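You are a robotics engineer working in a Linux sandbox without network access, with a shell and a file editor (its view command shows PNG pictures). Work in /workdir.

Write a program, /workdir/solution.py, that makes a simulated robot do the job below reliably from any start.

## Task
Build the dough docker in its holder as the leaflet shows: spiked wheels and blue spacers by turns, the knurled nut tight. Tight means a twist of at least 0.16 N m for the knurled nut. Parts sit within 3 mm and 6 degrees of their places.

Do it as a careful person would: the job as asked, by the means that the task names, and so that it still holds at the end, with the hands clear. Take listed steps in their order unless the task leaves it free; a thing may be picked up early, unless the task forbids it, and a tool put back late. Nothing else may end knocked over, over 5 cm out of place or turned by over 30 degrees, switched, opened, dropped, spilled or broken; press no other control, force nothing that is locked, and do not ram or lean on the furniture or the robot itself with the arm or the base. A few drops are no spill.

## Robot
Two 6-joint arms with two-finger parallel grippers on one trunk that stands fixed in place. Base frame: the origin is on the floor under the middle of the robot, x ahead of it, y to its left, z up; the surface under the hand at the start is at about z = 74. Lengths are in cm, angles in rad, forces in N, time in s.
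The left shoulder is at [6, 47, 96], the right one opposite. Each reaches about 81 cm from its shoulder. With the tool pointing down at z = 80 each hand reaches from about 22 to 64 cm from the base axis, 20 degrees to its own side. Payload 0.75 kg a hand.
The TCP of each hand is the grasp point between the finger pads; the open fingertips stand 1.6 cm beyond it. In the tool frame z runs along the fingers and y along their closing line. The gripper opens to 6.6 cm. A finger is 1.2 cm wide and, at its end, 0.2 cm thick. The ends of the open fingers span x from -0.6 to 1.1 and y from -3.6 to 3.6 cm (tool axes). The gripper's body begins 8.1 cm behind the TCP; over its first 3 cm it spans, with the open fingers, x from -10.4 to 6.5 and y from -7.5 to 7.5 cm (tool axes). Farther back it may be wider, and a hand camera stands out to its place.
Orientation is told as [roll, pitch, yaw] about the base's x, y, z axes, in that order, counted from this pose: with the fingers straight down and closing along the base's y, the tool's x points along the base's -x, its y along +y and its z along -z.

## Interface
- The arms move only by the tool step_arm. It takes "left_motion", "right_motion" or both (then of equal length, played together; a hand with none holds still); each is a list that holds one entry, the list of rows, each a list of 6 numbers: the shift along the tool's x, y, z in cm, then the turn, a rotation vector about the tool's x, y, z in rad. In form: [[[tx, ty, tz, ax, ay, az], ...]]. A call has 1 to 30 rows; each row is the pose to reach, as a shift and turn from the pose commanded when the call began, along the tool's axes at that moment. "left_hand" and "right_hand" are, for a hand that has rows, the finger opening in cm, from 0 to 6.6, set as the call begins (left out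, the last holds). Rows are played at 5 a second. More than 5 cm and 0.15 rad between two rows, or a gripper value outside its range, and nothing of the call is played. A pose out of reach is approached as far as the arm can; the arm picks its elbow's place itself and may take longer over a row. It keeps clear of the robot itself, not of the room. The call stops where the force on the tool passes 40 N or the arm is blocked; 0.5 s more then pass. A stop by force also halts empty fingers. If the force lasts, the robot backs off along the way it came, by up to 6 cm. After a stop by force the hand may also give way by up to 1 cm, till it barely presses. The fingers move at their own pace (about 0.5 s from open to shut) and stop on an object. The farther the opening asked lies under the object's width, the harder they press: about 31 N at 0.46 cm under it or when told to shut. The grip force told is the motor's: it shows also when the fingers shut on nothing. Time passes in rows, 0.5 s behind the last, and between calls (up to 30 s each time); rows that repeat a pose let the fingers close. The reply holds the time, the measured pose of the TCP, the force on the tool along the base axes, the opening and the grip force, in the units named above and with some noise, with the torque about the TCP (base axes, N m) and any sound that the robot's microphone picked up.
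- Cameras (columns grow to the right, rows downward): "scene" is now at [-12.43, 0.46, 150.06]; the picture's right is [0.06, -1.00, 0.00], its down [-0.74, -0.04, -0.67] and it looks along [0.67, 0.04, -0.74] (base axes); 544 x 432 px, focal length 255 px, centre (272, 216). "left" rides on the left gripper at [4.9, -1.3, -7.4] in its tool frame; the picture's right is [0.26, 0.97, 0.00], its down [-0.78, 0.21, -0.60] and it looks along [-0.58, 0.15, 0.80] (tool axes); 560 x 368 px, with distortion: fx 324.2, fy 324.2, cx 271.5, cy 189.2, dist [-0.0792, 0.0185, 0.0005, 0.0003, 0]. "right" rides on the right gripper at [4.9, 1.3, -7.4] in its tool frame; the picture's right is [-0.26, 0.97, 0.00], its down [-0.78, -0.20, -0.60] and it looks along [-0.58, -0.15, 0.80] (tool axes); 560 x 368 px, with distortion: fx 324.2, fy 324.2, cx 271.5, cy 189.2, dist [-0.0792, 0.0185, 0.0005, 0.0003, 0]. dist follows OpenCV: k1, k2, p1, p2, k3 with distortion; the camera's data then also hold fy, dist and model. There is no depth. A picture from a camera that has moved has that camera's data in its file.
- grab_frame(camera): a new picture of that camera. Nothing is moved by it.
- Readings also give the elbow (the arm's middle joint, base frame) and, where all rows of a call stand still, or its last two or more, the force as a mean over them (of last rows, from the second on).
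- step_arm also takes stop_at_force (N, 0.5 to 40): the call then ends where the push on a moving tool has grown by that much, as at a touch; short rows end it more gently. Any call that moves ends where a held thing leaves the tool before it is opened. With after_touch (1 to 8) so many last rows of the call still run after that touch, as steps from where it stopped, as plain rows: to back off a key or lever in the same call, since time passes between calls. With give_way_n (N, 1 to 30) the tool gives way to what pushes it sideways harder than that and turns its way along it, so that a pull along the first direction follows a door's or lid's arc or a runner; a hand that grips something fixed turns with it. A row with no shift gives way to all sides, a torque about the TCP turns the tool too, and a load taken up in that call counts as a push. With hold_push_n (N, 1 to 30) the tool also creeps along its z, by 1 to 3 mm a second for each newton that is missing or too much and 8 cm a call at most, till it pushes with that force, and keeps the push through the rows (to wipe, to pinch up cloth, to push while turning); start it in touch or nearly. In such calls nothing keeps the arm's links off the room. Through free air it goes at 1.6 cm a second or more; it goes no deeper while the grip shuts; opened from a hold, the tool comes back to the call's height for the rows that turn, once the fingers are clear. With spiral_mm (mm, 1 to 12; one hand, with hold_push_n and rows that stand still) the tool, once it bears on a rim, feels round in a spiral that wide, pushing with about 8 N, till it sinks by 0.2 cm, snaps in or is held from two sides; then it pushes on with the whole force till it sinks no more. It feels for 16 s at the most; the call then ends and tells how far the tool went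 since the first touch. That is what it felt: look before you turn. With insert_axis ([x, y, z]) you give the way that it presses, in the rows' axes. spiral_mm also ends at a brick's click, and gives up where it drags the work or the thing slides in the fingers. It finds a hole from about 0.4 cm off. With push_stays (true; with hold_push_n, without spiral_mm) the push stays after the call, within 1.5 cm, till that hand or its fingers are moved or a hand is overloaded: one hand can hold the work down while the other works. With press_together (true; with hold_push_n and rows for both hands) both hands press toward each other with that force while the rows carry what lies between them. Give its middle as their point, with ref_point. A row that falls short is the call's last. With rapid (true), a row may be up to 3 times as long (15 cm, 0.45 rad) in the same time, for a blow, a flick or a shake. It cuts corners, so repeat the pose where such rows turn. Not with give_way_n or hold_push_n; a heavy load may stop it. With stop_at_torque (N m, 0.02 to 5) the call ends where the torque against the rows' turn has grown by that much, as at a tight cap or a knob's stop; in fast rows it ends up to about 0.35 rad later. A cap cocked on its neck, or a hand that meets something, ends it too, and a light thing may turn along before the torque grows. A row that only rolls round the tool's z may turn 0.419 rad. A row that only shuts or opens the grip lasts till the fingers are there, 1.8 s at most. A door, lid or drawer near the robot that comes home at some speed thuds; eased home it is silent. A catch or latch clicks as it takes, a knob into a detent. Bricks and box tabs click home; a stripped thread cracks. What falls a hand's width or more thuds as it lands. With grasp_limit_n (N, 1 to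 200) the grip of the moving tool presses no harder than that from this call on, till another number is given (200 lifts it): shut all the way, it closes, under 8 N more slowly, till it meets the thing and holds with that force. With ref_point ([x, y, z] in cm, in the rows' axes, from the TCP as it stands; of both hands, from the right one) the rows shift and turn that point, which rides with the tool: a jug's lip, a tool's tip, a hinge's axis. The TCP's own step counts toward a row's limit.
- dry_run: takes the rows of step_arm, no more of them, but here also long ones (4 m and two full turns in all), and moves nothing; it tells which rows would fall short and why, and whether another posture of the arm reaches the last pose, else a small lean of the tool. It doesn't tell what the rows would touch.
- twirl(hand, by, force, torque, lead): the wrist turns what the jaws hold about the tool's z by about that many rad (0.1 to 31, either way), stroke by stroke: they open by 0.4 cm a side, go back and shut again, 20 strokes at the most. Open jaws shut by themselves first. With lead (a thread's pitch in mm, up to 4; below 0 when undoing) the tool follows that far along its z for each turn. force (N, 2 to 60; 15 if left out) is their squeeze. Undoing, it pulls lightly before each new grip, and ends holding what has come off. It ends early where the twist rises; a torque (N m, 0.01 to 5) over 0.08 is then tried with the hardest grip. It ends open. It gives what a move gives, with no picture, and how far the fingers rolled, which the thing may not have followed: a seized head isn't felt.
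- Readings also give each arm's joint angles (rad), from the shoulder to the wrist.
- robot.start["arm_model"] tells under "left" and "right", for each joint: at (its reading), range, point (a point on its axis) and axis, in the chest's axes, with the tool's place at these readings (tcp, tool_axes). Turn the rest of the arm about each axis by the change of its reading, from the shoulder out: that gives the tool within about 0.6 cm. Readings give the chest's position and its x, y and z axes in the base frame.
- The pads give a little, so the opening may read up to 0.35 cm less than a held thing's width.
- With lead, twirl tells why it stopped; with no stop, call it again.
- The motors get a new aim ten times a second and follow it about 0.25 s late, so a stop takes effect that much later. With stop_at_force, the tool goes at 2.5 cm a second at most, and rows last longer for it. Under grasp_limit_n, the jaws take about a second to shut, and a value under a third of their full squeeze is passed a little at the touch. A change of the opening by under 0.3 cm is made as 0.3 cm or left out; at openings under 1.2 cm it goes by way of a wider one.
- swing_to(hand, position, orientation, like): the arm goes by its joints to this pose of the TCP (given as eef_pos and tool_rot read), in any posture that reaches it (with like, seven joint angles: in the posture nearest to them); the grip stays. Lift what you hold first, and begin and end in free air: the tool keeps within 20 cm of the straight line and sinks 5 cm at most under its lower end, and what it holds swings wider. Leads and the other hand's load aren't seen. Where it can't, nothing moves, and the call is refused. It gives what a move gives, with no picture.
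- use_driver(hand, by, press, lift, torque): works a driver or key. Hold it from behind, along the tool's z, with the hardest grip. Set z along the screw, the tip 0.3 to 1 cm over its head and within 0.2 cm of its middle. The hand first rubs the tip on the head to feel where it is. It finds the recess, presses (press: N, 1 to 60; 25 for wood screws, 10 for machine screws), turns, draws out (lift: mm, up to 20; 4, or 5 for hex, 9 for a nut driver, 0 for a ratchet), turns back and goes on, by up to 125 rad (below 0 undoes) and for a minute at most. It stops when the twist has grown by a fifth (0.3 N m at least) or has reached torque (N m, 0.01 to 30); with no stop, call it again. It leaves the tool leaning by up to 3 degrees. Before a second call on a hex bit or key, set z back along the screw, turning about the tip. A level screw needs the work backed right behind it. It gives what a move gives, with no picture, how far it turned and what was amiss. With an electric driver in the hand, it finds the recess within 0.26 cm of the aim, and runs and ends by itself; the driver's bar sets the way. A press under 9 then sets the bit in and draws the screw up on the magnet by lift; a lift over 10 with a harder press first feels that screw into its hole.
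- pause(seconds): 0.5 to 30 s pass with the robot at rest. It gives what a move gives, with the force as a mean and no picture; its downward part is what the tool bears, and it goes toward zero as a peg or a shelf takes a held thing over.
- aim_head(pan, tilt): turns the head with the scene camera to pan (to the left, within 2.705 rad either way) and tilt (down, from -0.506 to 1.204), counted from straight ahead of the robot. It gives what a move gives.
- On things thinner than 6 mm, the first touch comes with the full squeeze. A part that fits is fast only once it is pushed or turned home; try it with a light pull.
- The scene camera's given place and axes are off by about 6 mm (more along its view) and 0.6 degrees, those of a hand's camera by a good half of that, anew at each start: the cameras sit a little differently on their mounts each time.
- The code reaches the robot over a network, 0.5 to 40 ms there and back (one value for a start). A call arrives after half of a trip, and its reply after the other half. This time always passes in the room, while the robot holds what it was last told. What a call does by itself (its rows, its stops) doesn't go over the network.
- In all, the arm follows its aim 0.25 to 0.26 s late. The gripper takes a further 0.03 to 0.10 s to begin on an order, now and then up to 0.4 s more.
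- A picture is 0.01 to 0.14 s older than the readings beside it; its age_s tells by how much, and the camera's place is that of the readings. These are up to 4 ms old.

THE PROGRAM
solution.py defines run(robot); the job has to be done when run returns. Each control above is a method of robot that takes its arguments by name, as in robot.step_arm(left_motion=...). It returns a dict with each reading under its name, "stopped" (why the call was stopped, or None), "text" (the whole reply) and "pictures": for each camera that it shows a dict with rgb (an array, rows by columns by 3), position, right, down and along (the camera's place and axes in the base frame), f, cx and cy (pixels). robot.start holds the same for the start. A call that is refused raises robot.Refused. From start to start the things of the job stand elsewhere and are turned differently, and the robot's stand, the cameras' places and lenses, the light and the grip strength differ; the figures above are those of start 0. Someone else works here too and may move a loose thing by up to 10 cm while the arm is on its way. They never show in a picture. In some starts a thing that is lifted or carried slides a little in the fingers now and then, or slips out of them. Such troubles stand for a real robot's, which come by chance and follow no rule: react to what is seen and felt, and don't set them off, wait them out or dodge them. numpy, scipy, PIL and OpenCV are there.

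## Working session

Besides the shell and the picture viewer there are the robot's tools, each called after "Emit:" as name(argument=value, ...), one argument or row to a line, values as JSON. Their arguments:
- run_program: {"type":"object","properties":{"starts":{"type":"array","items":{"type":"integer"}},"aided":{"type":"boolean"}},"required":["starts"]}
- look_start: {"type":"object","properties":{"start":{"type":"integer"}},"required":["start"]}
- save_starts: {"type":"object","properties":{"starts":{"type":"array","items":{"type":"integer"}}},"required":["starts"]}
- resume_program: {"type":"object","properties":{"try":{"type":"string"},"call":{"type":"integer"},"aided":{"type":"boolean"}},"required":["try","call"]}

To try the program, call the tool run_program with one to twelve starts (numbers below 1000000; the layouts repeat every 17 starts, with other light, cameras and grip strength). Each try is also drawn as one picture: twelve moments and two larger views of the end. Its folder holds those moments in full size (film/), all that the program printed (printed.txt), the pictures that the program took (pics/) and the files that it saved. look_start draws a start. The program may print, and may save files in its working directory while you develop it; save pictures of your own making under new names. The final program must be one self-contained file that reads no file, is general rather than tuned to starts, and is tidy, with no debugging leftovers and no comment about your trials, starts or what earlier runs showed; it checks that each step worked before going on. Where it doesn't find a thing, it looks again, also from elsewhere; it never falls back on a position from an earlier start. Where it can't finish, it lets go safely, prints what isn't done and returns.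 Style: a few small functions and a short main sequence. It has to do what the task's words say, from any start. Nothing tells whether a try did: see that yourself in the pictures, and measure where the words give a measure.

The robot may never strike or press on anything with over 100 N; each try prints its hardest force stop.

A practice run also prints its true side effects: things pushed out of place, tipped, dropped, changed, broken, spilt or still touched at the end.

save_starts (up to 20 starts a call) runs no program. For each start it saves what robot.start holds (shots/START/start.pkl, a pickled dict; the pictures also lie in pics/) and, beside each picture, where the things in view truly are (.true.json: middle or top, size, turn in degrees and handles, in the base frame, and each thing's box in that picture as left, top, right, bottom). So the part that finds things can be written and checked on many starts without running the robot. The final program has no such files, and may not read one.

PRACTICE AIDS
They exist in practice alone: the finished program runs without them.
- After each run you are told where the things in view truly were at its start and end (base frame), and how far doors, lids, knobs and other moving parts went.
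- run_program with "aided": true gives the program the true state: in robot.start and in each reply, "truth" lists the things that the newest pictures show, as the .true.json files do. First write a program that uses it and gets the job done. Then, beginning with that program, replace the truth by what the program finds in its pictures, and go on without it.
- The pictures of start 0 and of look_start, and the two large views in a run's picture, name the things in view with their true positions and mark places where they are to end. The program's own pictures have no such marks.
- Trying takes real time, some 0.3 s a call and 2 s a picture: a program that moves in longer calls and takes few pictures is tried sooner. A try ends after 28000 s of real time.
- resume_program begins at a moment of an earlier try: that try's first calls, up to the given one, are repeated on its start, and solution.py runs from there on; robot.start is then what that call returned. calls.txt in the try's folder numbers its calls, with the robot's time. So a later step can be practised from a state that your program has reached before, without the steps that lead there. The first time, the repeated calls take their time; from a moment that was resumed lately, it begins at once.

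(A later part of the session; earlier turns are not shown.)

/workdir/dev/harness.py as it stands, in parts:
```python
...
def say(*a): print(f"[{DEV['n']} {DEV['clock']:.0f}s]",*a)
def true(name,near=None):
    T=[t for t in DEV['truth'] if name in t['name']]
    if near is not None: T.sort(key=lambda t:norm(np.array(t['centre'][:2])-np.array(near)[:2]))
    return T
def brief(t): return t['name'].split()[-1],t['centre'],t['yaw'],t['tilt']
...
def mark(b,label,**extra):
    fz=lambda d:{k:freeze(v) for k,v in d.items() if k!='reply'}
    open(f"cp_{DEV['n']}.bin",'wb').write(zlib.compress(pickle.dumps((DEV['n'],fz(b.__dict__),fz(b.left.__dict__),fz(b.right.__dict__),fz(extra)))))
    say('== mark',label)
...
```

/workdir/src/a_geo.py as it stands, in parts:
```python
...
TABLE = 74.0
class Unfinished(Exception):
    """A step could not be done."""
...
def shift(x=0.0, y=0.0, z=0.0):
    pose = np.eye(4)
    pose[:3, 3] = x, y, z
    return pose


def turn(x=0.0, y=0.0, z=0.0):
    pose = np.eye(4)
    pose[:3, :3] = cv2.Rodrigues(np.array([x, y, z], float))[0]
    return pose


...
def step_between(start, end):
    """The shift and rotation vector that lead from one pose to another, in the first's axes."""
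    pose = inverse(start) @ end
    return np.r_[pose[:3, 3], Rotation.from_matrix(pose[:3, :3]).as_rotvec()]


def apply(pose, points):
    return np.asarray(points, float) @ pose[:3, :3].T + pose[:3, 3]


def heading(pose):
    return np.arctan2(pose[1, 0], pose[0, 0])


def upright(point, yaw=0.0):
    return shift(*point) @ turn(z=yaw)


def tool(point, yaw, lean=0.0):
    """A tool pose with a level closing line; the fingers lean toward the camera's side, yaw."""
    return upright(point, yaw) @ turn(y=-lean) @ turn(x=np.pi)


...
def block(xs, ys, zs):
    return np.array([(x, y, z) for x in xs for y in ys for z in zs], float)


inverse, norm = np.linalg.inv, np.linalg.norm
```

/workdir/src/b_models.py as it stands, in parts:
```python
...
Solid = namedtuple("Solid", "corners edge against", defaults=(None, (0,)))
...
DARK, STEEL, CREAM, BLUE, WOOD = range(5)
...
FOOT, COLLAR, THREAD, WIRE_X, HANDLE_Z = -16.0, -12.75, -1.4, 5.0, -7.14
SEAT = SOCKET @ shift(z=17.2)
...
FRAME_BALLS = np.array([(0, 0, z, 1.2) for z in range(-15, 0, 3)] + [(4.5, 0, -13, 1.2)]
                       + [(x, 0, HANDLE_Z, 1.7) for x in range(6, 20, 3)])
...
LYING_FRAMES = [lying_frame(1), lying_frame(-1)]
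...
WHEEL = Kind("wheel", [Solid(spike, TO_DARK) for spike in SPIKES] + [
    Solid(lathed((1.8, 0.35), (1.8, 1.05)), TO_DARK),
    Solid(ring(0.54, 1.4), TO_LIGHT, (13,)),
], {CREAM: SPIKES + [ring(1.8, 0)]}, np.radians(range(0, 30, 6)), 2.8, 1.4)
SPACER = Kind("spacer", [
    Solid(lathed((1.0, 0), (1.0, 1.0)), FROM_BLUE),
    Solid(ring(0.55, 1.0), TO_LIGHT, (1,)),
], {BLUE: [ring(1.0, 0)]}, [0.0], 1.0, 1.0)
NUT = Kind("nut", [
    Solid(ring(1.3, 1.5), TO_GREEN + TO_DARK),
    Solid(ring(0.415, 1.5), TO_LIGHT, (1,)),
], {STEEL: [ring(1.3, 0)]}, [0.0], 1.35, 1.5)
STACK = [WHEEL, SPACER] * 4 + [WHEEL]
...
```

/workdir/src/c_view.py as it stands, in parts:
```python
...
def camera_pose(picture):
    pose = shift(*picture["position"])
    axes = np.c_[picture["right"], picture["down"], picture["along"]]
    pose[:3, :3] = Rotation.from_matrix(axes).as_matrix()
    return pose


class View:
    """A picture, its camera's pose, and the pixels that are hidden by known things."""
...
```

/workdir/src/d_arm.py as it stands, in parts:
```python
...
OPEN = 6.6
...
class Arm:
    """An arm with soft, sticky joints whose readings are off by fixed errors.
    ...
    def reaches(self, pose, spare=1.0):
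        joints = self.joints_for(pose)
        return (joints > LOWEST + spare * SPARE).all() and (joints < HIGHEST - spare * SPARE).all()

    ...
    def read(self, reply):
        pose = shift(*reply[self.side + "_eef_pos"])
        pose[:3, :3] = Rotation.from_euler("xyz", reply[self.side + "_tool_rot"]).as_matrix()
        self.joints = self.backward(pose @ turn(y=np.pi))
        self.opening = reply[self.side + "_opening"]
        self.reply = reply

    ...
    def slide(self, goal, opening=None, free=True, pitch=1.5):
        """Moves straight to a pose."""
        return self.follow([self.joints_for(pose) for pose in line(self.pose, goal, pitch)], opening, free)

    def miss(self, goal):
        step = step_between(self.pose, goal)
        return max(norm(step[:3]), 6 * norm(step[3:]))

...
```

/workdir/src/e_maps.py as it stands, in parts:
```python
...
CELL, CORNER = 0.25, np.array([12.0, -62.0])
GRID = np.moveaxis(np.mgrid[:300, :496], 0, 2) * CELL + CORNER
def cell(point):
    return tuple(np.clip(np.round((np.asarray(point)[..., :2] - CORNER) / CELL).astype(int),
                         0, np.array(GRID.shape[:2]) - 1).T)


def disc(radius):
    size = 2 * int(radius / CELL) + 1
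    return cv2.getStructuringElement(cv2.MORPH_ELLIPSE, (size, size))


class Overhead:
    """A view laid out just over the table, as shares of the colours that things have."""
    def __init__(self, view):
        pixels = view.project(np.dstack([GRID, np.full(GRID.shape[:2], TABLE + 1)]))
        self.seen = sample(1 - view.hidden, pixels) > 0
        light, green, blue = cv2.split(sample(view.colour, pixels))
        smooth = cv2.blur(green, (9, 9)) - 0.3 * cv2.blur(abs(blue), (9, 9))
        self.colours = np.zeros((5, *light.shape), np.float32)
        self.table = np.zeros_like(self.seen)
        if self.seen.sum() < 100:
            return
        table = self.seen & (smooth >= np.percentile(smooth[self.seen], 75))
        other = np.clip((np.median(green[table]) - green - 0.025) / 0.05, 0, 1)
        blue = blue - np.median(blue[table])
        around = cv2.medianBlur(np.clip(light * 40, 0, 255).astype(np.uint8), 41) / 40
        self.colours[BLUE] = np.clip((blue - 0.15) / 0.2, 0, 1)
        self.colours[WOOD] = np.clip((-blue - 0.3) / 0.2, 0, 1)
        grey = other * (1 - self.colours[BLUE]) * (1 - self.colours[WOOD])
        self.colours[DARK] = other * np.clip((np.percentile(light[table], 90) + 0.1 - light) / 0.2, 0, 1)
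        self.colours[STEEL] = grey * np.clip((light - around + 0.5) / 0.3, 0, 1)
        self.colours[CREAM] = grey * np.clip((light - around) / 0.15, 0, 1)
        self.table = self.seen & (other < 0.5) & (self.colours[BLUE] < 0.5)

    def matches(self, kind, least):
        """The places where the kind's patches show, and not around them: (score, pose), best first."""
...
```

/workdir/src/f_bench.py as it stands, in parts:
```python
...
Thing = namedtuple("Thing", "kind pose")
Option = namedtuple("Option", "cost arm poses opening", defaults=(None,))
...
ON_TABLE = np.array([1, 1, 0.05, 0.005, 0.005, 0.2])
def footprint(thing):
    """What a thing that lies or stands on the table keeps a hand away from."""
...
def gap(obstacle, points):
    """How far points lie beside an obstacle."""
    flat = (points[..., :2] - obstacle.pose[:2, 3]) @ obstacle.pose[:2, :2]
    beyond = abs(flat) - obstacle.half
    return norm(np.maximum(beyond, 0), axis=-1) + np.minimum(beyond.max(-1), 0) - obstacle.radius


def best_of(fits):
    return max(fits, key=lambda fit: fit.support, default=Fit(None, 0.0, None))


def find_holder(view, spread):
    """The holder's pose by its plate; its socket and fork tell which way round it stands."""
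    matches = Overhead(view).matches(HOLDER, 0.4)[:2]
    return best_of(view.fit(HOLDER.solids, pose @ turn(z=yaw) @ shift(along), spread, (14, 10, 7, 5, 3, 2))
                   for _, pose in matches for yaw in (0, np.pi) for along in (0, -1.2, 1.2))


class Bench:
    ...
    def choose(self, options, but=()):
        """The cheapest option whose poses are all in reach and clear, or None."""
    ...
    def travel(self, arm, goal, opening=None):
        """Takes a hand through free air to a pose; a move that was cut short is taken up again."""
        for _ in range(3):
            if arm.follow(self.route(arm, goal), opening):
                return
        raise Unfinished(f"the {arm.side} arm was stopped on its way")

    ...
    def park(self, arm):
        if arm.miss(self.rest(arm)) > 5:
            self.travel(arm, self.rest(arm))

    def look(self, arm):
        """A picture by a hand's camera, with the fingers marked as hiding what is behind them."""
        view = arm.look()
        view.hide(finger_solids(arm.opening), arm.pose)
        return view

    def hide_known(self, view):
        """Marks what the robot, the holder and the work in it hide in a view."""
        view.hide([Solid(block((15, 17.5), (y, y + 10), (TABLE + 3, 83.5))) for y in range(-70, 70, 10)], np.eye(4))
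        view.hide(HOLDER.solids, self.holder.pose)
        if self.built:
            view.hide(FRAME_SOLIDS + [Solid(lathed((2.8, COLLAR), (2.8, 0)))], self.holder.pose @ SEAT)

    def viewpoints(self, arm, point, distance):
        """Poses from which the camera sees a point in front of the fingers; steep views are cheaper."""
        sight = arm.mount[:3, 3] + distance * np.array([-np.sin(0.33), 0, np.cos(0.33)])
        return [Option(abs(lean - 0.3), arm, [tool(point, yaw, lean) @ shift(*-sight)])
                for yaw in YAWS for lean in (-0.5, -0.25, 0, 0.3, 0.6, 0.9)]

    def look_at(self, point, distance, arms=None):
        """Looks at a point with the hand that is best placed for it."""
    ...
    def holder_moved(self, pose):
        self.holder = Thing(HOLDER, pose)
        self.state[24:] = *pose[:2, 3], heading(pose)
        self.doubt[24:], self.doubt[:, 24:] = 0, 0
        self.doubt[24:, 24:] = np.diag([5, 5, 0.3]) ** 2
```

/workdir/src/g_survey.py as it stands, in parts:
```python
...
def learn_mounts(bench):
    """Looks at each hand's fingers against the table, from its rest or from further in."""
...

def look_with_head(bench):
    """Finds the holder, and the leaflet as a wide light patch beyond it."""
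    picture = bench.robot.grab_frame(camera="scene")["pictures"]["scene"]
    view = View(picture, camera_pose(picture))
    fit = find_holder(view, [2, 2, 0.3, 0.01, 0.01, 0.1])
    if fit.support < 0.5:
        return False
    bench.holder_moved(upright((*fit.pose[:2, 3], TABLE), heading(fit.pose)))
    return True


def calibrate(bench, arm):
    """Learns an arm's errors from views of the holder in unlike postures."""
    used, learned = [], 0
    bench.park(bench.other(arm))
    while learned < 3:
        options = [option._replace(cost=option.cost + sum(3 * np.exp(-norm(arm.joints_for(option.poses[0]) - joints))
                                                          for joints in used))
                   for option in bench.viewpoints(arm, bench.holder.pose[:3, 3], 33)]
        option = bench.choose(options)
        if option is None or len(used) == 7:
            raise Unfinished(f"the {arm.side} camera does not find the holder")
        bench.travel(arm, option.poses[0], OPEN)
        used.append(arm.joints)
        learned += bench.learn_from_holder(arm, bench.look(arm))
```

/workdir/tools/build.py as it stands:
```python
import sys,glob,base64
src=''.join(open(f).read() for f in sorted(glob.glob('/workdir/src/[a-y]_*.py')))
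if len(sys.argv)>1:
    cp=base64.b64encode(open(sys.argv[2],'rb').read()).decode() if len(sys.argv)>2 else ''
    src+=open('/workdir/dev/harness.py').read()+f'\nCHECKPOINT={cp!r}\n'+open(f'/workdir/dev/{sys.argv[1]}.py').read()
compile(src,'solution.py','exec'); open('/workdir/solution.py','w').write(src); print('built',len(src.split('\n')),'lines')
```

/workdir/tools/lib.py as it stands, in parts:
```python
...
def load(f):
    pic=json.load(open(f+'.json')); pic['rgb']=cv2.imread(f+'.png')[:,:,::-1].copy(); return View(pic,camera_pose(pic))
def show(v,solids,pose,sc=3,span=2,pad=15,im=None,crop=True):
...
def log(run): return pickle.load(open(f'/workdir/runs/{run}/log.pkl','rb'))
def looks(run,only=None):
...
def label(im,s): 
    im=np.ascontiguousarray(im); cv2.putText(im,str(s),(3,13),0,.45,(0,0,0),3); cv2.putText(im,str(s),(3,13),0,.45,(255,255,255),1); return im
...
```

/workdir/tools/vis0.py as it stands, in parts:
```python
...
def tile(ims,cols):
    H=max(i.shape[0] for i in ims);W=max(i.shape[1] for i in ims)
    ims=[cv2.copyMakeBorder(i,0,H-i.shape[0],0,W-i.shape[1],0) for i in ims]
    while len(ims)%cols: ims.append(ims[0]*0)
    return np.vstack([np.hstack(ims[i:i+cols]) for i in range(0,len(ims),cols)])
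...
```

```bash
cd /workdir; python3 - <<'E'
s=open('/workdir/src/e_maps.py').read()
s+='''
    def share(self, pose, inner, outer):
        """How much of a band round a place is seen to be bare table."""
        distance = norm(GRID - pose[:2, 3], axis=2)
        return self.table[(distance >= inner) & (distance < outer)].mean()
'''
s=s.replace('''        self.table = np.zeros_like(self.seen)
''','''        self.table = self.light = np.zeros_like(self.seen)
''').replace('''        self.table = self.seen & (other < 0.5) & (self.colours[BLUE] < 0.5)
''','''        self.table = self.seen & (other < 0.5) & (self.colours[BLUE] < 0.5)
        self.light = self.seen & ~self.table & (light > np.median(light[table]) - 0.1)
''')
open('/workdir/src/e_maps.py','w').write(s)

s=open('/workdir/src/f_bench.py').read()
s=s.replace('''def best_of(''','''def overlaps(thing, others, margin=0.0):
    """Whether a thing's outline comes within a margin of any of the others."""
    corners = apply(thing.pose, np.vstack([solid.corners for solid in thing.kind.solids]))
    return any(gap(obstacle, corners).min() < margin for other in others for obstacle in footprint(other))


def best_of(''')
s=s.replace('''        return [Option(abs(lean - 0.3), arm, [tool(point, yaw, lean) @ shift(*-sight)])
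                for yaw in YAWS for lean in (-0.5, -0.25, 0, 0.3, 0.6, 0.9)]
''','''        poses = [(abs(lean - 0.4), tool(point, yaw, lean) @ shift(*-sight))
                 for yaw in YAWS for lean in (-0.45, -0.2, 0.1, 0.4, 0.7, 0.95)]
        return [Option(cost, arm, [pose]) for cost, pose in poses if (pose @ arm.mount)[0, 3] > 23]
''').replace("np.array([-np.sin(0.33), 0, np.cos(0.33)])","np.array([-np.sin(0.4), 0, np.cos(0.4)])")
s=s.replace('''    def viewpoints(self''','''    def note(self, view, kinds):
        """Enters the things of these kinds that a view shows, and drops those that have left their place."""
        self.hide_known(view)
        overhead, found = Overhead(view), [self.holder]
        for kinds in kinds:
            matches = [(score, Thing(kind, pose)) for kind in kinds for score, pose in overhead.matches(kind, 0.35)[:9]]
            for score, thing in sorted(matches, key=lambda match: -match[0]):
                kind, pose = thing
                if self.room[cell(pose[:3, 3])] < 1 or overlaps(thing, found, -0.3):
                    continue
                fit = view.fit(kind.solids, pose, ON_TABLE, (5, 3, 2))
                if fit.support > (0.7 if kind.radius else 0.55):
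                    found.append(Thing(kind, fit.pose))
                elif score > 0.6 and (not kind.radius or overhead.share(pose, kind.radius + 0.8, kind.radius + 1.4) > 0.9):
                    found.append(thing)
        self.things = found[1:] + [
            old for old in self.things
            if not overlaps(old, [new for new in found if new.kind.name == old.kind.name], 0.5 if old.kind.radius else 50)
            and overhead.share(old.pose, 0, (old.kind.radius or 4) + 1) < 0.97]
        self.bare[overhead.seen] = overhead.table[overhead.seen]
        self.seen |= cv2.erode(np.uint8(overhead.seen), disc(2)) > 0

    def viewpoints(self''').replace("for kinds in kinds:\n            matches = [(score, Thing(kind, pose)) for kind in kinds for","for group in [LYING_FRAMES] * (not self.built) + [[WHEEL], [SPACER], [NUT]]:\n            matches = [(score, Thing(kind, pose)) for kind in group for").replace("def note(self, view, kinds):","def note(self, view):").replace("Enters the things of these kinds that","Enters the loose things that")
open('/workdir/src/f_bench.py','w').write(s)

s=open('/workdir/src/g_survey.py').read()
a=s.index("def look_with_head"); b=s.index("def calibrate")
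s=s[:a]+'''def head_view(bench):
    for arm in bench.arms:
        bench.park(arm)
    picture = bench.robot.grab_frame(camera="scene")["pictures"]["scene"]
    return View(picture, camera_pose(picture))


def find_leaflet(bench, view):
    """Keeps the hands from the widest light patch in the far half of the table."""
    light = np.uint8(Overhead(view).light & (GRID[..., 0] > 45) & (abs(GRID[..., 1]) < 45))
    light = cv2.morphologyEx(light, cv2.MORPH_OPEN, disc(0.5))
    outlines = cv2.findContours(light, cv2.RETR_EXTERNAL, cv2.CHAIN_APPROX_SIMPLE)[0]
    free = np.ones_like(light)
    for outline in outlines:
        if cv2.contourArea(outline) * CELL ** 2 > 80:
            cv2.fillConvexPoly(free, cv2.convexHull(outline), 0)
    bench.room = np.minimum(cv2.distanceTransform(free, cv2.DIST_L2, 5) * CELL, 50)


def locate_holder(bench):
    """Finds the holder with the head's camera, turning the head if need be."""
    for pan, tilt in ((0, 0.9), (0.15, 1.0), (-0.15, 0.8), (0, 0.7)):
        view = head_view(bench)
        fit = find_holder(view, [2, 2, 0.3, 0.01, 0.01, 0.1])
        if fit.support > 0.5:
            bench.holder_moved(upright((*fit.pose[:2, 3], TABLE), heading(fit.pose)))
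            return view
        bench.robot.aim_head(pan=pan, tilt=tilt)
    raise Unfinished("the holder is not to be seen")


'''+s[b:]+'''

def search(bench, wanted):
    """Looks over the table, where it is least seen, till all the wanted kinds lie in the list."""
    def missing():
        known = [thing.kind.name for thing in bench.things]
        return {name for name in wanted if known.count(name) < wanted.count(name)}

    area = (GRID[..., 0] > 18) & (GRID[..., 0] < 72) & (abs(GRID[..., 1]) < 52) & (bench.room > 1)
    area &= gap(footprint(bench.holder)[0], GRID) > 3
    for distance in (30, 24, 27):
        while missing():
            unseen = cv2.blur(np.float32(area & ~bench.seen), (61, 61)) * (area & ~bench.seen)
            unseen /= 1 + (GRID[..., 1] / 30) ** 2
            if unseen.max() < 0.02:
                break
            spot = GRID.reshape(-1, 2)[unseen.argmax()]
            view = bench.look_at(np.r_[spot, TABLE], distance)
            if view:
                bench.note(view)
            bench.seen |= norm(GRID - spot, axis=2) < 6
        if not missing():
            return
        bench.seen[:] = False
        bench.note(head_view(bench))
    raise Unfinished("not found: " + ", ".join(missing()))


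def survey(bench):
    learn_mounts(bench)
    view = locate_holder(bench)
    find_leaflet(bench, view)
    bench.note(view)
    for arm in bench.arms:
        calibrate(bench, arm)
    search(bench, ["frame", "nut"] + [kind.name for kind in STACK])
'''
open('/workdir/src/g_survey.py','w').write(s)
E
cat > src/h_pick.py <<'E'


# ---------------------------------------------------------------- picking up

PAD_X, HOVER = 0.3, shift(z=-4.5)


def table_grip(point, yaw, lean, pad_x=PAD_X):
    """The tool pose whose pads lie over a point of the table, with the fingertips just clear of it."""
    height = 0.12 + 0.5 * abs(np.sin(lean)) + 0.55 * np.cos(lean)
    return tool(point + (0, 0, height), yaw, lean) @ shift(-pad_x, 0, -1.1)


def lifted(pose, height):
    return shift(z=height) @ pose


def measure(bench, arm, thing):
    """Looks at a thing from close by; gives it as it lies now, or None if it is not there."""
    view = bench.look(arm)
    bench.note(view)
    near = [other for other in bench.things if other.kind.name == thing.kind.name
            and norm(other.pose[:2, 3] - thing.pose[:2, 3]) < 3]
    for other in near:
        fit = view.fit(other.kind.solids, other.pose, [0.6, 0.6, 0.4, 0.005, 0.005, 0.1], (8, 5, 3, 2))
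        if fit.support > (0.65 if other.kind.radius else 0.45):
            bench.things = [Thing(other.kind, fit.pose) if one is other else one for one in bench.things]
            return next(one for one in bench.things if one.pose is fit.pose)
    return None


def pick(bench, thing, grips):
    """Takes a thing up by the best of grips(thing), which hold a pose to look from and one to grip at.

    Gives the arm and the thing's pose in its tool, or None.
    """
    looked = None
    for _ in range(4):
        option = thing and bench.choose(grips(thing), but=[thing])
        if option is None:
            return None
        arm, (hover, grip, *_) = option.arm, option.poses
        if arm is looked and arm.miss(hover) < 2.5:
            break
        bench.park(bench.other(arm))
        bench.travel(arm, hover, OPEN)
        thing, looked = measure(bench, arm, thing), arm
    else:
        return None
    arm.slide(grip @ shift(z=-2), option.opening)
    arm.slide(grip, free=False)
    arm.grip(0)
    held = inverse(arm.pose) @ thing.pose
    if not holds(arm, thing.kind):
        arm.grip(option.opening)
        arm.slide(hover)
        return None
    bench.things = [other for other in bench.things if other is not thing]
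    arm.slide(lifted(arm.pose, 5))
    return arm, held


def holds(arm, kind):
    """Whether the fingers' opening fits a thing of this kind."""
    if kind.radius:
        return 1.6 * kind.radius < arm.opening < 2 * kind.radius + 0.3
    return 0.2 < arm.opening < 1.3
E
cat > src/i_frame.py <<'E'


# ---------------------------------------------------------------- the frame

def wire_grips(bench, thing):
    """Ways to take the lying frame by the middle of its wire."""
    frame = thing.pose @ thing.kind.lying
    point = np.r_[apply(frame, (WIRE_X, 0, -10.4))[:2], thing.pose[2, 3]]
    grips = [(abs(lean + 0.2), table_grip(point, np.arctan2(frame[1, 2], frame[0, 2]), lean))
             for lean in (-0.6, -0.4, -0.2, 0, 0.2)]
    return [Option(cost, arm, [grip @ shift(z=-11), grip], 4.0) for cost, grip in grips for arm in bench.arms]


def tip_grips(bench, arm):
    """The tool poses, in the frame's axes, in which an arm can hold the axle's top and set it in the holder."""
    seat = bench.holder.pose @ SEAT
    options = [Option(abs(np.cos(yaw)) + 2 * abs(lean - 0.1), arm, [seat @ grip, lifted(seat @ grip, 4.5)], 3.0)
               for yaw in YAWS[::2] for lean in (-0.1, 0.1, 0.3, 0.5)
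               for grip in [tool((0, 0, -2.3), yaw, lean) @ shift(-PAD_X, 0, -0.3)]]
    return [(option.cost, inverse(seat) @ option.poses[0]) for option in options if bench.choose([option])]


def hold_out(bench, giver, held, grips):
    """Turns the frame upright where the other hand can take it."""
    taker, options = bench.other(giver), []
    for point in block((34, 41), (-9, 0, 9), (TABLE + 24, TABLE + 29)):
        for yaw in YAWS:
            for tilt in (0, -0.4, 0.4):
                frame = upright(point, yaw) @ turn(x=tilt)
                if giver.reaches(frame @ inverse(held)):
                    costs = [cost for cost, grip in grips
                             if taker.reaches(frame @ grip, 1.5) and taker.reaches(frame @ grip @ HOVER, 1.5)]
                    options += [Option(min(costs) + abs(tilt), giver, [frame @ inverse(held)])] if costs else []
    option = bench.choose(options)
    if option is None:
        raise Unfinished("no place to hand the frame over")
    bench.travel(giver, option.poses[0])


def carry_frame(arm, held):
    arm.load = np.c_[apply(held, FRAME_BALLS[:, :3]), FRAME_BALLS[:, 3]]
E
cat > dev/e2.py <<'E'
def report(b):
    for t in b.things:
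        p=(t.pose@t.kind.lying@shift(9.1,0,-8) if t.kind.lying is not None else t.pose)[:3,3]; T=true(t.kind.name,p)
        print('  ',t.kind.name,p,(p-T[0]['centre'])[:2] if T else '?')
def experiment(b):
    survey(b); report(b); mark(b,'surveyed')
    thing=[t for t in b.things if t.kind.name=='frame'][0]
    arm,held=pick(b,thing,lambda t:wire_grips(b,t)); held=held@thing.kind.lying; carry_frame(arm,held)
    say('picked',arm.side,arm.opening,step_between(np.eye(4),held),[brief(t) for t in true('frame')]); b.look(arm)
    taker=b.other(arm); t=time.time(); grips=tip_grips(b,taker); say(len(grips),time.time()-t)
    mark(b,'picked',held=held)
    hold_out(b,arm,held,grips); say('out',time.time()-t,arm.joints,step_between(np.eye(4),arm.pose@held)); b.look(arm)
    frame=arm.pose@held; load=arm.load; arm.load=load[:0]
    o=b.choose([Option(c,taker,[frame@g@HOVER,frame@g],3.0) for c,g in grips]); arm.load=load
    b.travel(taker,o.poses[0],OPEN); b.look(taker); say('hover',taker.joints,apply(frame,(9.1,0,-8)),[brief(t) for t in true('frame')])
    b.robot.grab_frame(camera='scene')
    mark(b,'hover',held=held,grip=inverse(frame)@o.poses[1])
E
python3 tools/build.py e2
```

```text
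built 1025 lines
```

Emit:
run_program(
  starts=[2,5,7,8],
  aided=true,
)

```text
start 2: the program ran to its end; ended at 96 s after 48 calls; force stops 0; side effects: dk frame is still touched; picture: runs/013_start2/film.png
truly, at the start (base frame, cm): docker holder middle [38.0, 1.0, 79.4], turned -90.0 degrees; docker frame middle [38.9, -25.7, 75.3], turned -72.0 degrees; spiked wheel middle [22.1, 18.2, 74.7], turned -170.0 degrees; spiked wheel middle [22.9, 39.4, 74.7], turned 151.0 degrees; spiked wheel middle [35.4, 20.7, 74.7], turned 63.0 degrees; spiked wheel middle [53.1, 35.1, 74.7], turned -101.0 degrees; spiked wheel middle [48.3, 15.5, 74.7], turned -60.0 degrees; leaflet middle [66.0, 4.4, 87.3], turned -98.0 degrees
truly, at the end (base frame, cm): docker holder middle [40.7, 0.0, 79.4], turned -88.0 degrees; docker frame middle [25.0, -3.4, 88.6], turned -170.0 degrees; spiked wheel middle [22.1, 18.2, 74.7], turned -170.0 degrees; spiked wheel middle [22.9, 39.4, 74.7], turned 151.0 degrees; wheel spacer middle [26.4, 10.2, 74.5], turned -72.0 degrees; spiked wheel middle [35.4, 20.7, 74.7], turned 63.0 degrees; spiked wheel middle [53.1, 35.1, 74.7], turned -101.0 degrees; spiked wheel middle [48.3, 15.5, 74.7], turned -60.0 degrees; leaflet middle [66.0, 4.4, 87.3], turned -98.0 degrees
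   wheel [48.82 15.8  74.  ] [0.52 0.3 ]
   wheel [22.87 18.47 74.  ] [0.77 0.27]
   wheel [36.05 20.95 74.  ] [0.65 0.25]
   wheel [23.63 39.66 74.  ] [0.73 0.26]
   spacer [29.19 18.26 74.  ] [0.69 0.26]
   frame [ 39.56 -25.38  75.28] [0.66 0.32]
   nut [19.12 -3.78 74.  ] [0.32 0.82]
   spacer [25.37 -0.21 74.  ] [ -3.13 -18.21]
   spacer [24.31  4.79 74.  ] [ -4.19 -13.21]
   spacer [27.2  10.41 74.  ] [-1.3  -7.59]
   wheel [52.75 36.   74.  ] [-0.35  0.9 ]
[35 76s] == mark surveyed
[42 87s] picked right 0.71 [10.43  4.99 -1.71 -1.38  1.37 -1.1 ] [('frame', [38.8, -25.5, 78.1], -71.0, 101)]
[43 87s] 38 0.028014183044433594
[43 87s] == mark picked
[44 93s] out 9.566536903381348 [0.65 0.82 1.48 1.31 1.54 0.76] [33.84 -0.08 97.76  0.   -0.02 -2.35]
[47 96s] hover [-1.04  0.61  0.86 -0.02  1.59 -0.29] [27.54 -6.69 89.81] [('frame', [25.0, -3.4, 88.6], -170.0, 26)]
[48 96s] == mark hover
[48 96s] end; real 153 cpu 10

start 5: the program ran to its end; ended at 71 s after 34 calls; force stops 0; side effects: dk frame is still touched; picture: runs/013_start5/film.png
truly, at the start (base frame, cm): docker holder middle [46.2, -6.5, 79.4], turned -94.0 degrees; docker frame middle [34.9, -34.2, 75.3], turned -77.0 degrees; spiked wheel middle [28.6, 10.9, 74.7], turned 150.0 degrees; spiked wheel middle [29.4, 25.1, 74.7], turned -179.0 degrees; wheel spacer middle [36.8, 5.7, 74.5], turned -6.0 degrees; spiked wheel middle [39.9, 12.9, 74.7], turned -126.0 degrees; wheel spacer middle [27.8, -10.3, 74.5], turned -98.0 degrees; spiked wheel middle [34.3, 37.4, 74.7], turned 162.0 degrees; wheel spacer middle [37.3, -14.1, 74.5], turned -16.0 degrees; spiked wheel middle [47.4, 23.8, 74.7], turned 103.0 degrees; knurled nut middle [36.4, -1.4, 74.7], turned 136.0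 degrees; leaflet middle [66.4, -7.1, 87.3], turned -99.0 degrees
truly, at the end (base frame, cm): docker holder middle [46.2, -6.5, 79.4], turned -94.0 degrees; docker frame middle [27.2, -14.8, 87.9], turned -157.0 degrees; spiked wheel middle [28.6, 10.9, 74.7], turned 150.0 degrees; wheel spacer middle [21.2, 7.3, 74.5], turned 114.0 degrees; spiked wheel middle [29.4, 25.1, 74.7], turned -179.0 degrees; wheel spacer middle [36.8, 5.7, 74.5], turned -6.0 degrees; spiked wheel middle [39.9, 12.9, 74.7], turned -126.0 degrees; wheel spacer middle [27.8, -10.3, 74.5], turned -98.0 degrees; spiked wheel middle [34.3, 37.4, 74.7], turned 162.0 degrees; wheel spacer middle [37.3, -14.1, 74.5], turned -16.0 degrees; spiked wheel middle [47.4, 23.8, 74.7], turned 103.0 degrees; knurled nut middle [36.4, -1.4, 74.7], turned 136.0 degrees; leaflet middle [66.4, -7.1, 87.3], turned -99.0 degrees
   wheel [27.62 10.53 73.99] [-0.98 -0.37]
   spacer [ 36.87 -14.04  74.  ] [-0.43  0.06]
   spacer [20.44  6.8  74.  ] [-0.76 -0.5 ]
   spacer [ 27.39 -10.44  74.  ] [-0.41 -0.14]
   frame [ 35.23 -33.56  75.28] [0.33 0.64]
   wheel [40.75 14.   74.  ] [0.85 1.1 ]
   wheel [30.   26.25 74.  ] [0.6  1.15]
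   wheel [48.5 25.  74. ] [1.1 1.2]
   wheel [35.25 39.   74.  ] [0.95 1.6 ]
   spacer [37.25  6.5  74.  ] [0.45 0.8 ]
   nut [37.19 -0.55 74.  ] [0.79 0.85]
[22 50s] == mark surveyed
[28 61s] picked right 0.5 [10.81  5.61  0.29 -1.23  1.23 -1.21] [('frame', [34.6, -34.9, 78.6], -80.0, 90)]
[29 61s] 7 0.008247852325439453
[29 61s] == mark picked
[30 65s] out 6.325775146484375 [0.45 0.81 1.7  1.27 1.74 0.61] [34.02 -9.11 97.87  0.   -0.03 -2.35]
[33 71s] hover [-1.23  0.57  1.05  0.32  1.01  2.69] [ 27.73 -15.77  89.93] [('frame', [27.2, -14.8, 87.9], -157.0, 33)]
[34 71s] == mark hover
[34 71s] end; real 118 cpu 6

start 7: the program ran to its end; ended at 86 s after 42 calls; force stops 0; side effects: dk frame is still touched; picture: runs/013_start7/film.png
truly, at the start (base frame, cm): docker holder middle [44.3, -0.9, 79.4], turned -94.0 degrees; docker frame middle [35.9, -29.6, 75.3], turned -98.0 degrees; spiked wheel middle [35.3, 24.8, 74.7], turned -51.0 degrees; spiked wheel middle [30.1, 39.7, 74.7], turned 137.0 degrees; spiked wheel middle [45.5, 23.0, 74.7], turned 105.0 degrees; spiked wheel middle [50.8, 39.4, 74.7], turned 121.0 degrees; wheel spacer middle [33.8, -4.6, 74.5], turned -170.0 degrees; spiked wheel middle [55.3, 9.4, 74.7], turned -102.0 degrees; knurled nut middle [30.3, 0.8, 74.7], turned 18.0 degrees
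truly, at the end (base frame, cm): docker holder middle [44.3, -0.9, 79.4], turned -94.0 degrees; docker frame middle [25.2, -1.5, 88.8], turned 176.0 degrees; spiked wheel middle [35.3, 24.8, 74.7], turned -51.0 degrees; spiked wheel middle [30.1, 39.7, 74.7], turned 137.0 degrees; spiked wheel middle [45.5, 23.0, 74.7], turned 105.0 degrees; wheel spacer middle [24.6, -1.4, 74.5], turned 175.0 degrees; spiked wheel middle [50.8, 39.4, 74.7], turned 121.0 degrees; wheel spacer middle [33.8, -4.6, 74.5], turned -170.0 degrees; spiked wheel middle [55.3, 9.4, 74.7], turned -102.0 degrees; leaflet middle [74.5, -10.3, 87.3], turned -87.0 degrees
   wheel [55.31  9.69 74.  ] [0.01 0.29]
   spacer [33.92 -4.5  74.  ] [0.12 0.1 ]
   spacer [31.32  5.4  74.  ] [0.12 0.  ]
   spacer [24.56 -0.88 74.  ] [-0.04  0.52]
   spacer [25.59  7.81 74.  ] [-0.01  0.41]
   frame [ 35.69 -29.31  75.27] [-0.21  0.29]
   nut [30.11  1.23 74.  ] [-0.19  0.43]
   wheel [50.25 39.   74.  ] [-0.55 -0.4 ]
   wheel [35.   24.75 74.  ] [-0.3  -0.05]
   wheel [45. 23. 74.] [-0.5  0. ]
   wheel [30.  39.5 74. ] [-0.1 -0.2]
[30 65s] == mark surveyed
[36 79s] picked right 0.49 [10.56  5.    0.15 -1.24  1.22 -1.21] [('frame', [35.4, -29.5, 78.5], -100.0, 89)]
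[37 79s] 26 0.020396947860717773
[37 79s] == mark picked
[38 83s] out 6.328533411026001 [0.75 0.74 1.9  1.91 1.34 0.56] [33.62  0.36 97.9   0.   -0.02 -2.86]
[41 86s] hover [-1.04  0.63  0.84 -0.01  1.56  0.27] [24.9  -2.32 89.92] [('frame', [25.2, -1.5, 88.8], 176.0, 7)]
[42 86s] == mark hover
[42 86s] end; real 142 cpu 8

start 8: the program ran to its end; ended at 40 s after 20 calls; force stops 0; side effects: none; picture: runs/013_start8/film.png
truly, at the start (base frame, cm): docker holder middle [42.4, -10.3, 79.4], turned -93.0 degrees; docker frame middle [41.4, -38.5, 75.3], turned -71.0 degrees; spiked wheel middle [23.7, 13.0, 74.7], turned 166.0 degrees; spiked wheel middle [34.9, 25.2, 74.7], turned 168.0 degrees; spiked wheel middle [35.9, 13.7, 74.7], turned -57.0 degrees; spiked wheel middle [43.7, 22.9, 74.7], turned -105.0 degrees; spiked wheel middle [44.9, 10.7, 74.7], turned 174.0 degrees; leaflet middle [65.9, -1.1, 87.3], turned -108.0 degrees
truly, at the end (base frame, cm): docker holder middle [43.8, -5.8, 79.4], turned -93.0 degrees; docker frame middle [41.4, -38.5, 75.3], turned -71.0 degrees; spiked wheel middle [23.7, 13.0, 74.7], turned 166.0 degrees; wheel spacer middle [30.1, -8.5, 74.5], turned 92.0 degrees; spiked wheel middle [34.9, 25.2, 74.7], turned 168.0 degrees; spiked wheel middle [35.9, 13.7, 74.7], turned -57.0 degrees; wheel spacer middle [34.1, -14.0, 74.5], turned -89.0 degrees; spiked wheel middle [43.7, 22.9, 74.7], turned -105.0 degrees; wheel spacer middle [25.3, -10.6, 74.5], turned -37.0 degrees; spiked wheel middle [44.9, 10.7, 74.7], turned 174.0 degrees; knurled nut middle [21.6, -30.7, 74.7], turned -92.0 degrees; leaflet middle [65.9, -1.1, 87.3], turned -108.0 degrees
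Traceback (most recent call last):
  File "solution.py", line 1002, in run
    DEV['bench']=b; experiment(b)
                    ~~~~~~~~~~^^^
  File "solution.py", line 1013, in experiment
    survey(b); report(b); mark(b,'surveyed')
    ~~~~~~^^^
  File "solution.py", line 829, in survey
    calibrate(bench, arm)
    ~~~~~~~~~^^^^^^^^^^^^
  File "solution.py", line 791, in calibrate
    raise Unfinished(f"the {arm.side} camera does not find the holder")
<run_path>.Unfinished: the left camera does not find the holder
[20 40s] end; real 68 cpu 5
```

```bash
cd /workdir; python3 - <<'E'
exec(open('/workdir/tools/lib.py').read())
ims=[]
for run in ('013_start2','013_start5','013_start7'):
    L=looks(run)
    for n,v in list(L.items())[-4:]: ims.append(label(v.picture['rgb'][::-1,::-1,::-1].copy(),f'{run} {n} {v.side}'))
cv2.imwrite('/workdir/v/a.png',cv2.resize(tile(ims,4),None,fx=.85,fy=.85))
for run in ('013_start5','013_start7'):
    for e in log(run):
        if e[0]=='call' and e[1]>=({'5':24,'7':32}[run[-1]]):
            r=e[4]; print(e[1],e[2],r.get('clock'),r.get('right_opening'),r.get('right_gripper_force'),r.get('right_contact_force'),[(t['centre'],t['yaw'],t['tilt']) for t in r['truth'] if 'frame' in t['name']])
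E
```

```text
24 grab_frame None None None None [([34.9, -34.2, 75.3], -77.0, 88)]
25 step_arm 56.6 4.01 0.1 [0.4, 0.3, 1.8] [([34.9, -34.2, 75.3], -77.0, 88)]
26 step_arm 57.7 4.01 0.0 [-0.1, 0.3, 6.8] [([34.9, -34.2, 75.3], -77.0, 88)]
27 step_arm 59.2 0.55 21.2 [1.9, -2.7, 9.8] [([35.0, -34.9, 75.3], -80.0, 90)]
28 step_arm 60.7 0.5 21.6 [-0.6, 0.0, -4.2] [([34.6, -34.9, 78.6], -80.0, 90)]
29 grab_frame None None None None [([34.6, -34.9, 78.6], -80.0, 90)]
30 step_arm 64.7 0.5 21.5 [-1.9, -1.3, -0.5] [([27.1, -14.9, 87.9], -157.0, 33)]
31 grab_frame None None None None [([27.1, -14.9, 87.9], -157.0, 33)]
32 step_arm 70.6 0.5 21.2 [-0.8, -1.7, -0.5] [([27.2, -14.8, 87.9], -157.0, 33)]
33 grab_frame None None None None [([27.2, -14.8, 87.9], -157.0, 33)]
34 grab_frame None None None None [([27.2, -14.8, 87.9], -157.0, 33)]
32 grab_frame None None None None [([35.9, -29.6, 75.3], -98.0, 88)]
33 step_arm 74.9 4.0 0.0 [1.2, 0.8, 0.9] [([35.9, -29.6, 75.3], -98.0, 88)]
34 step_arm 76.0 4.0 0.1 [-0.2, 0.8, 0.3] [([35.9, -29.6, 75.3], -98.0, 88)]
35 step_arm 77.5 0.54 21.7 [-0.4, 0.6, 4.4] [([35.8, -29.5, 75.3], -100.0, 90)]
36 step_arm 79.1 0.49 22.4 [-0.6, 0.2, -3.7] [([35.4, -29.5, 78.5], -100.0, 89)]
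37 grab_frame None None None None [([35.4, -29.5, 78.5], -100.0, 89)]
38 step_arm 83.3 0.42 22.0 [0.1, -0.4, -0.2] [([25.2, -1.6, 88.8], 176.0, 7)]
39 grab_frame None None None None [([25.2, -1.6, 88.8], 176.0, 7)]
40 step_arm 86.3 0.42 22.3 [-1.2, -0.8, 0.4] [([25.2, -1.5, 88.8], 176.0, 7)]
41 grab_frame None None None None [([25.2, -1.5, 88.8], 176.0, 7)]
42 grab_frame None None None None [([25.2, -1.5, 88.8], 176.0, 7)]
```

View /workdir/v/a.png

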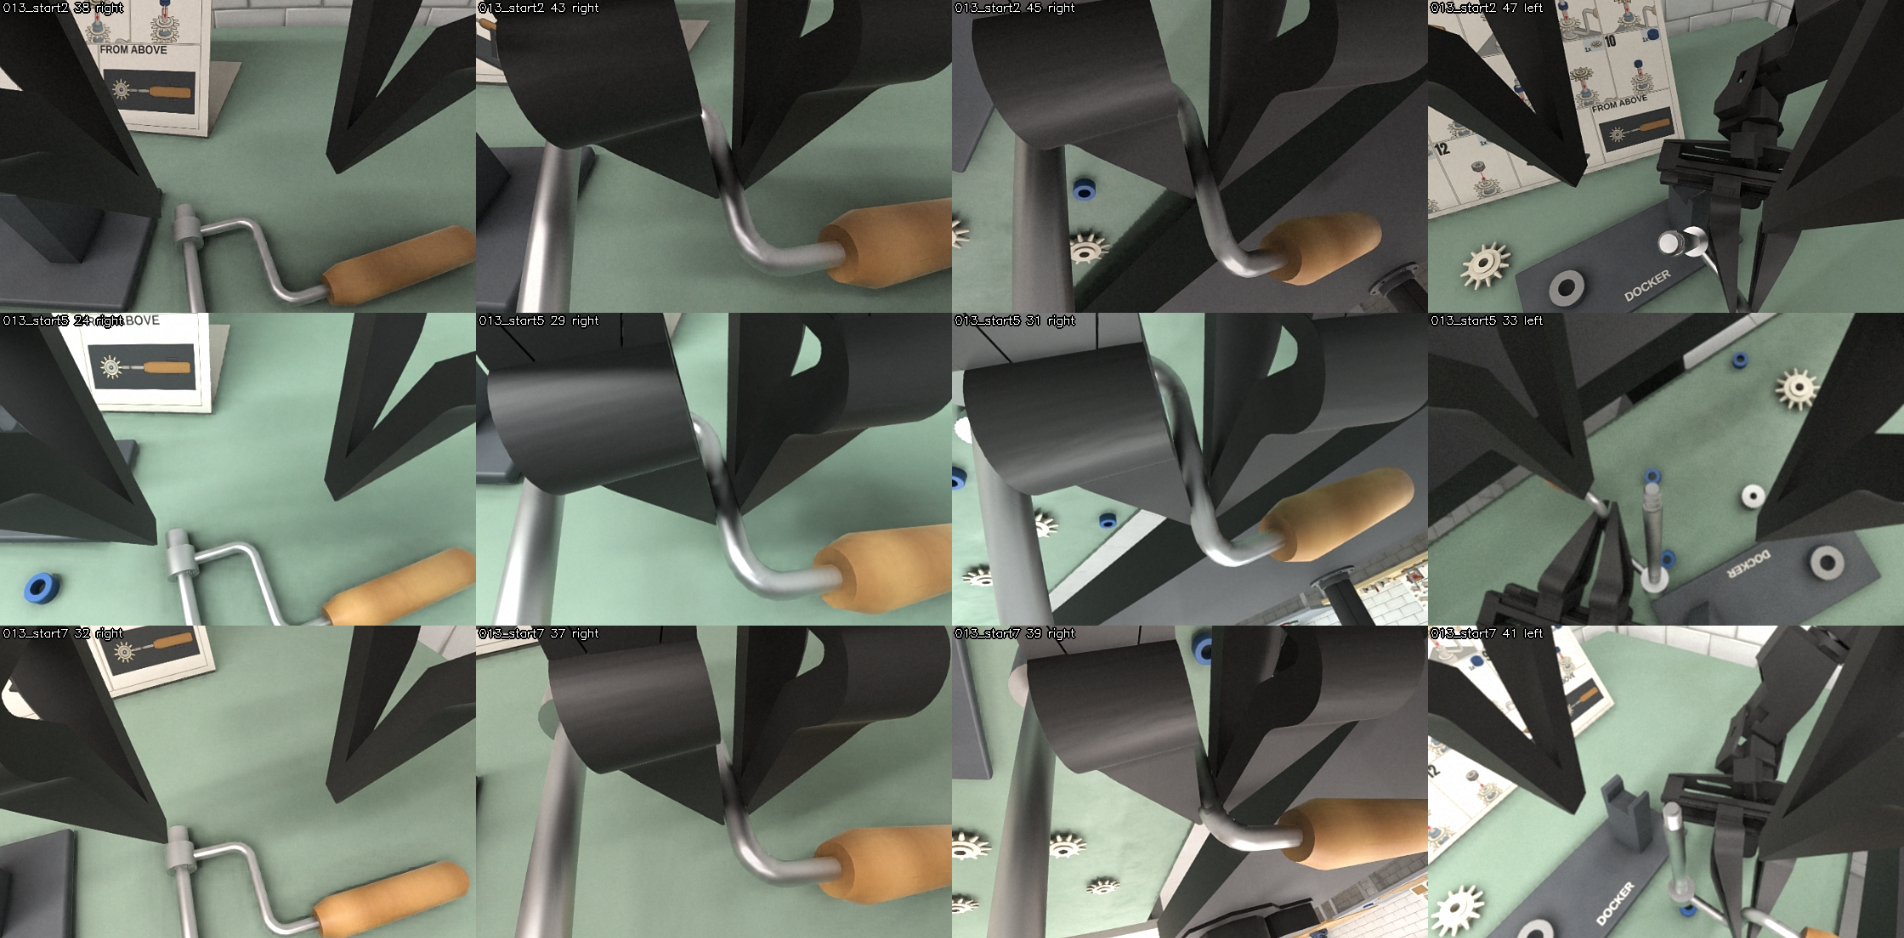

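View /workdir/runs/013_start5/film.png

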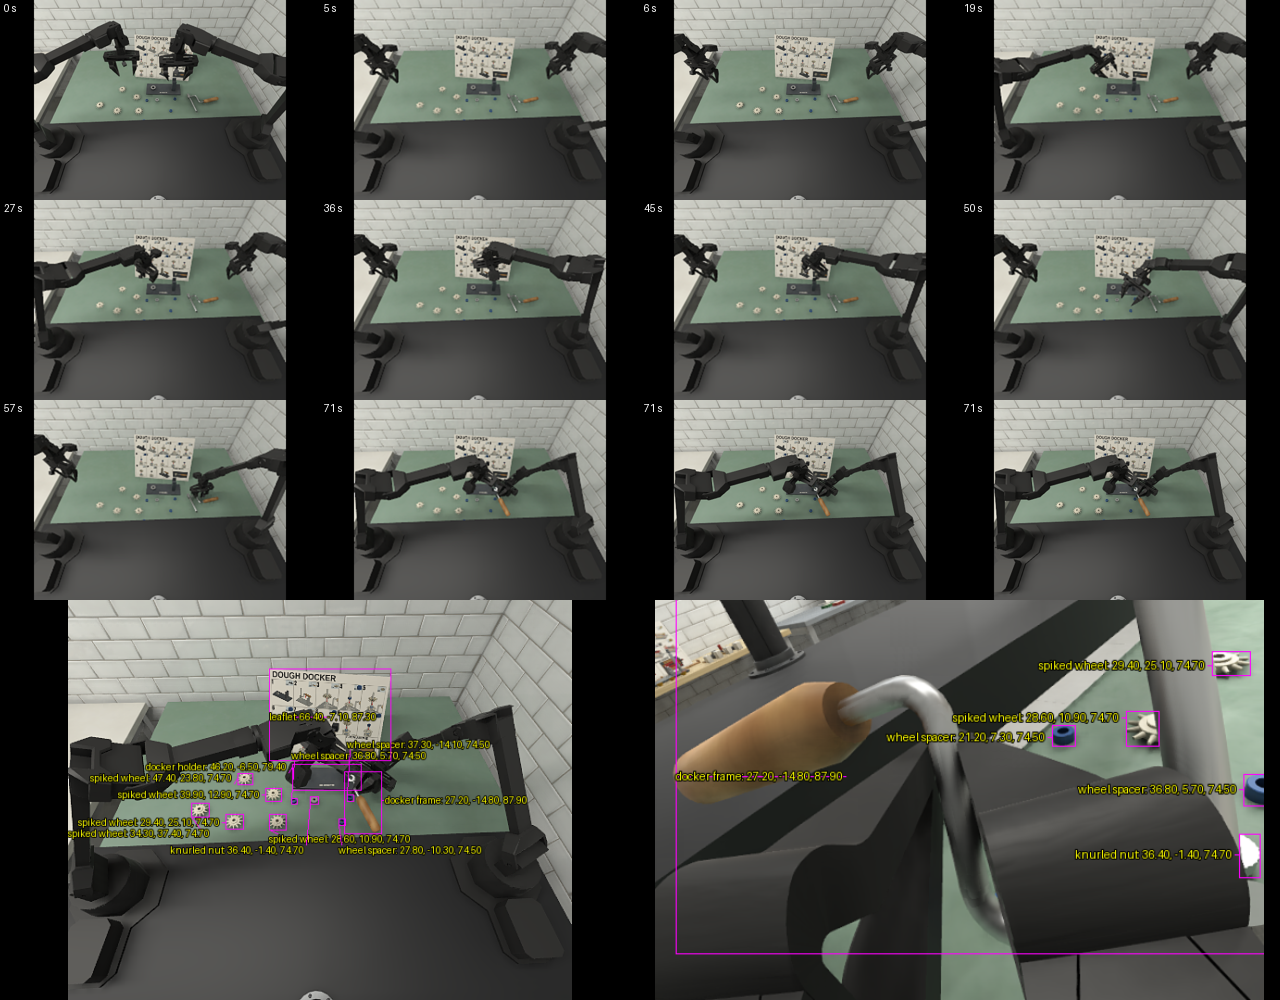

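```bash
cd /workdir; cat > tools/see.py <<'E'
# see.py run [first last] [caller filter] : best fit per picture and caller
import sys
exec(open('/workdir/tools/lib.py').read())
run=sys.argv[1]; lo,hi=int(sys.argv[2]),int(sys.argv[3]); who=sys.argv[4].split(',') if len(sys.argv)>4 and sys.argv[4] else None; sc=float(sys.argv[5]) if len(sys.argv)>5 else 1; cols=int(sys.argv[6]) if len(sys.argv)>6 else 3
L=log(run); V=looks(run,range(lo,hi+1)); ims=[]
for n,v in V.items():
    im=cv2.resize(v.picture['rgb'][:,:,::-1],None,fx=sc,fy=sc,interpolation=cv2.INTER_CUBIC); best={}
    for e in L:
        if e[0]=='fit' and e[1]==n and (who is None or e[9] in who):
            key=(e[9],len(e[5]),tuple(np.round(e[7][:2,3]/6)) if e[9]=='note' else 0)
            if key not in best or e[8]>=best[key][8]: best[key]=e
    txt=[]
    for key,e in best.items():
        v.pose=e[3]; v.hidden=np.frombuffer(zlib.decompress(e[4]),np.uint8).reshape(v.hidden.shape)
        if key[0]!='note' or e[8]>.3: show(v,[Solid(*s) for s in e[5]],e[7],sc,im=im,crop=False)
        if key[0]!='note': txt.append(f'{key[0][:9]} {e[8]:.2f}')
    ims.append(label(im[::-1,::-1],f'{n} {v.side} '+' '.join(txt)))
cv2.imwrite('/workdir/v/a.png',tile(ims,cols))
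E
python3 tools/see.py 013_start8 5 30
cat > dev/e3.py <<'E'
def fr(tag,arm,held=None):
    t=true('frame')[0]; s=''
    if held is not None: F=arm.pose@held; s=(apply(F,(9.1,0,-8)),round(np.degrees(heading(F))),round(np.degrees(np.arccos(F[2,2]))))
    say(tag,brief(t)[1:],'exp',s,arm.opening,arm.reply[arm.side+'_gripper_force'],arm.reply.get(arm.side+'_mean force'))
def experiment(b):
    thing=[t for t in b.things if t.kind.name=='frame'][0]
    def grips(thing):
        frame=thing.pose@thing.kind.lying; point=np.r_[apply(frame,(9.9,0,HANDLE_Z))[:2],thing.pose[2,3]]
        return [Option(0,b.right,[g@shift(z=-9),g],5.0) for g in [table_grip(point,heading(frame),0)]]
    arm,held=pick(b,thing,grips); held=held@thing.kind.lying; carry_frame(arm,held); fr('picked',arm,held); b.look(arm)
    arm.slide(lifted(arm.pose,10)); fr('up',arm,held)
    grips=tip_grips(b,b.left)
    f=Arm.follow
    def follow(s,path,*a,**k):
        for i in range(0,len(path),4): f(s,path[i:i+4],*a,**k); fr('  way',s,held)
        return True
    Arm.follow=follow
    hold_out(b,arm,held,grips); b.look(arm); b.robot.grab_frame(camera='scene')
E
python3 tools/build.py e3 runs/013_start7/cp_30.bin
```

```text
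built 1026 lines
```

Emit:
resume_program(
  try="013_start7",
  call=30,
  aided=true,
)

```text
start 7: the program ran to its end; ended at 78 s after 7 calls; force stops 0; side effects: none; picture: runs/014_start7/film.png
truly, at the start (base frame, cm): docker holder middle [44.3, -0.9, 79.4], turned -94.0 degrees; docker frame middle [35.9, -29.6, 75.3], turned -98.0 degrees; spiked wheel middle [35.3, 24.8, 74.7], turned -51.0 degrees; spiked wheel middle [30.1, 39.7, 74.7], turned 137.0 degrees; spiked wheel middle [45.5, 23.0, 74.7], turned 105.0 degrees; spiked wheel middle [50.8, 39.4, 74.7], turned 121.0 degrees; wheel spacer middle [33.8, -4.6, 74.5], turned -170.0 degrees; spiked wheel middle [55.3, 9.4, 74.7], turned -102.0 degrees; knurled nut middle [30.3, 0.8, 74.7], turned 18.0 degrees
truly, at the end (base frame, cm): docker holder middle [44.3, -0.9, 79.4], turned -94.0 degrees; docker frame middle [36.0, -29.6, 75.3], turned -98.0 degrees; spiked wheel middle [35.3, 24.8, 74.7], turned -51.0 degrees; spiked wheel middle [30.1, 39.7, 74.7], turned 137.0 degrees; wheel spacer middle [31.2, 5.4, 74.5], turned -112.0 degrees; spiked wheel middle [45.5, 23.0, 74.7], turned 105.0 degrees; spiked wheel middle [50.8, 39.4, 74.7], turned 121.0 degrees; wheel spacer middle [33.8, -4.6, 74.5], turned -170.0 degrees; spiked wheel middle [55.3, 9.4, 74.7], turned -102.0 degrees; knurled nut middle [30.3, 0.8, 74.7], turned 18.0 degrees; leaflet middle [74.5, -10.3, 87.3], turned -87.0 degrees
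Traceback (most recent call last):
  File "solution.py", line 1002, in run
    DEV['bench']=b; experiment(b)
                    ~~~~~~~~~~^^^
  File "solution.py", line 1017, in experiment
    arm,held=pick(b,thing,grips); held=held@thing.kind.lying; carry_frame(arm,held); fr('picked',arm,held); b.look(arm)
    ^^^^^^^^
TypeError: cannot unpack non-iterable NoneType object
[37 78s] end; real 21 cpu 1
```

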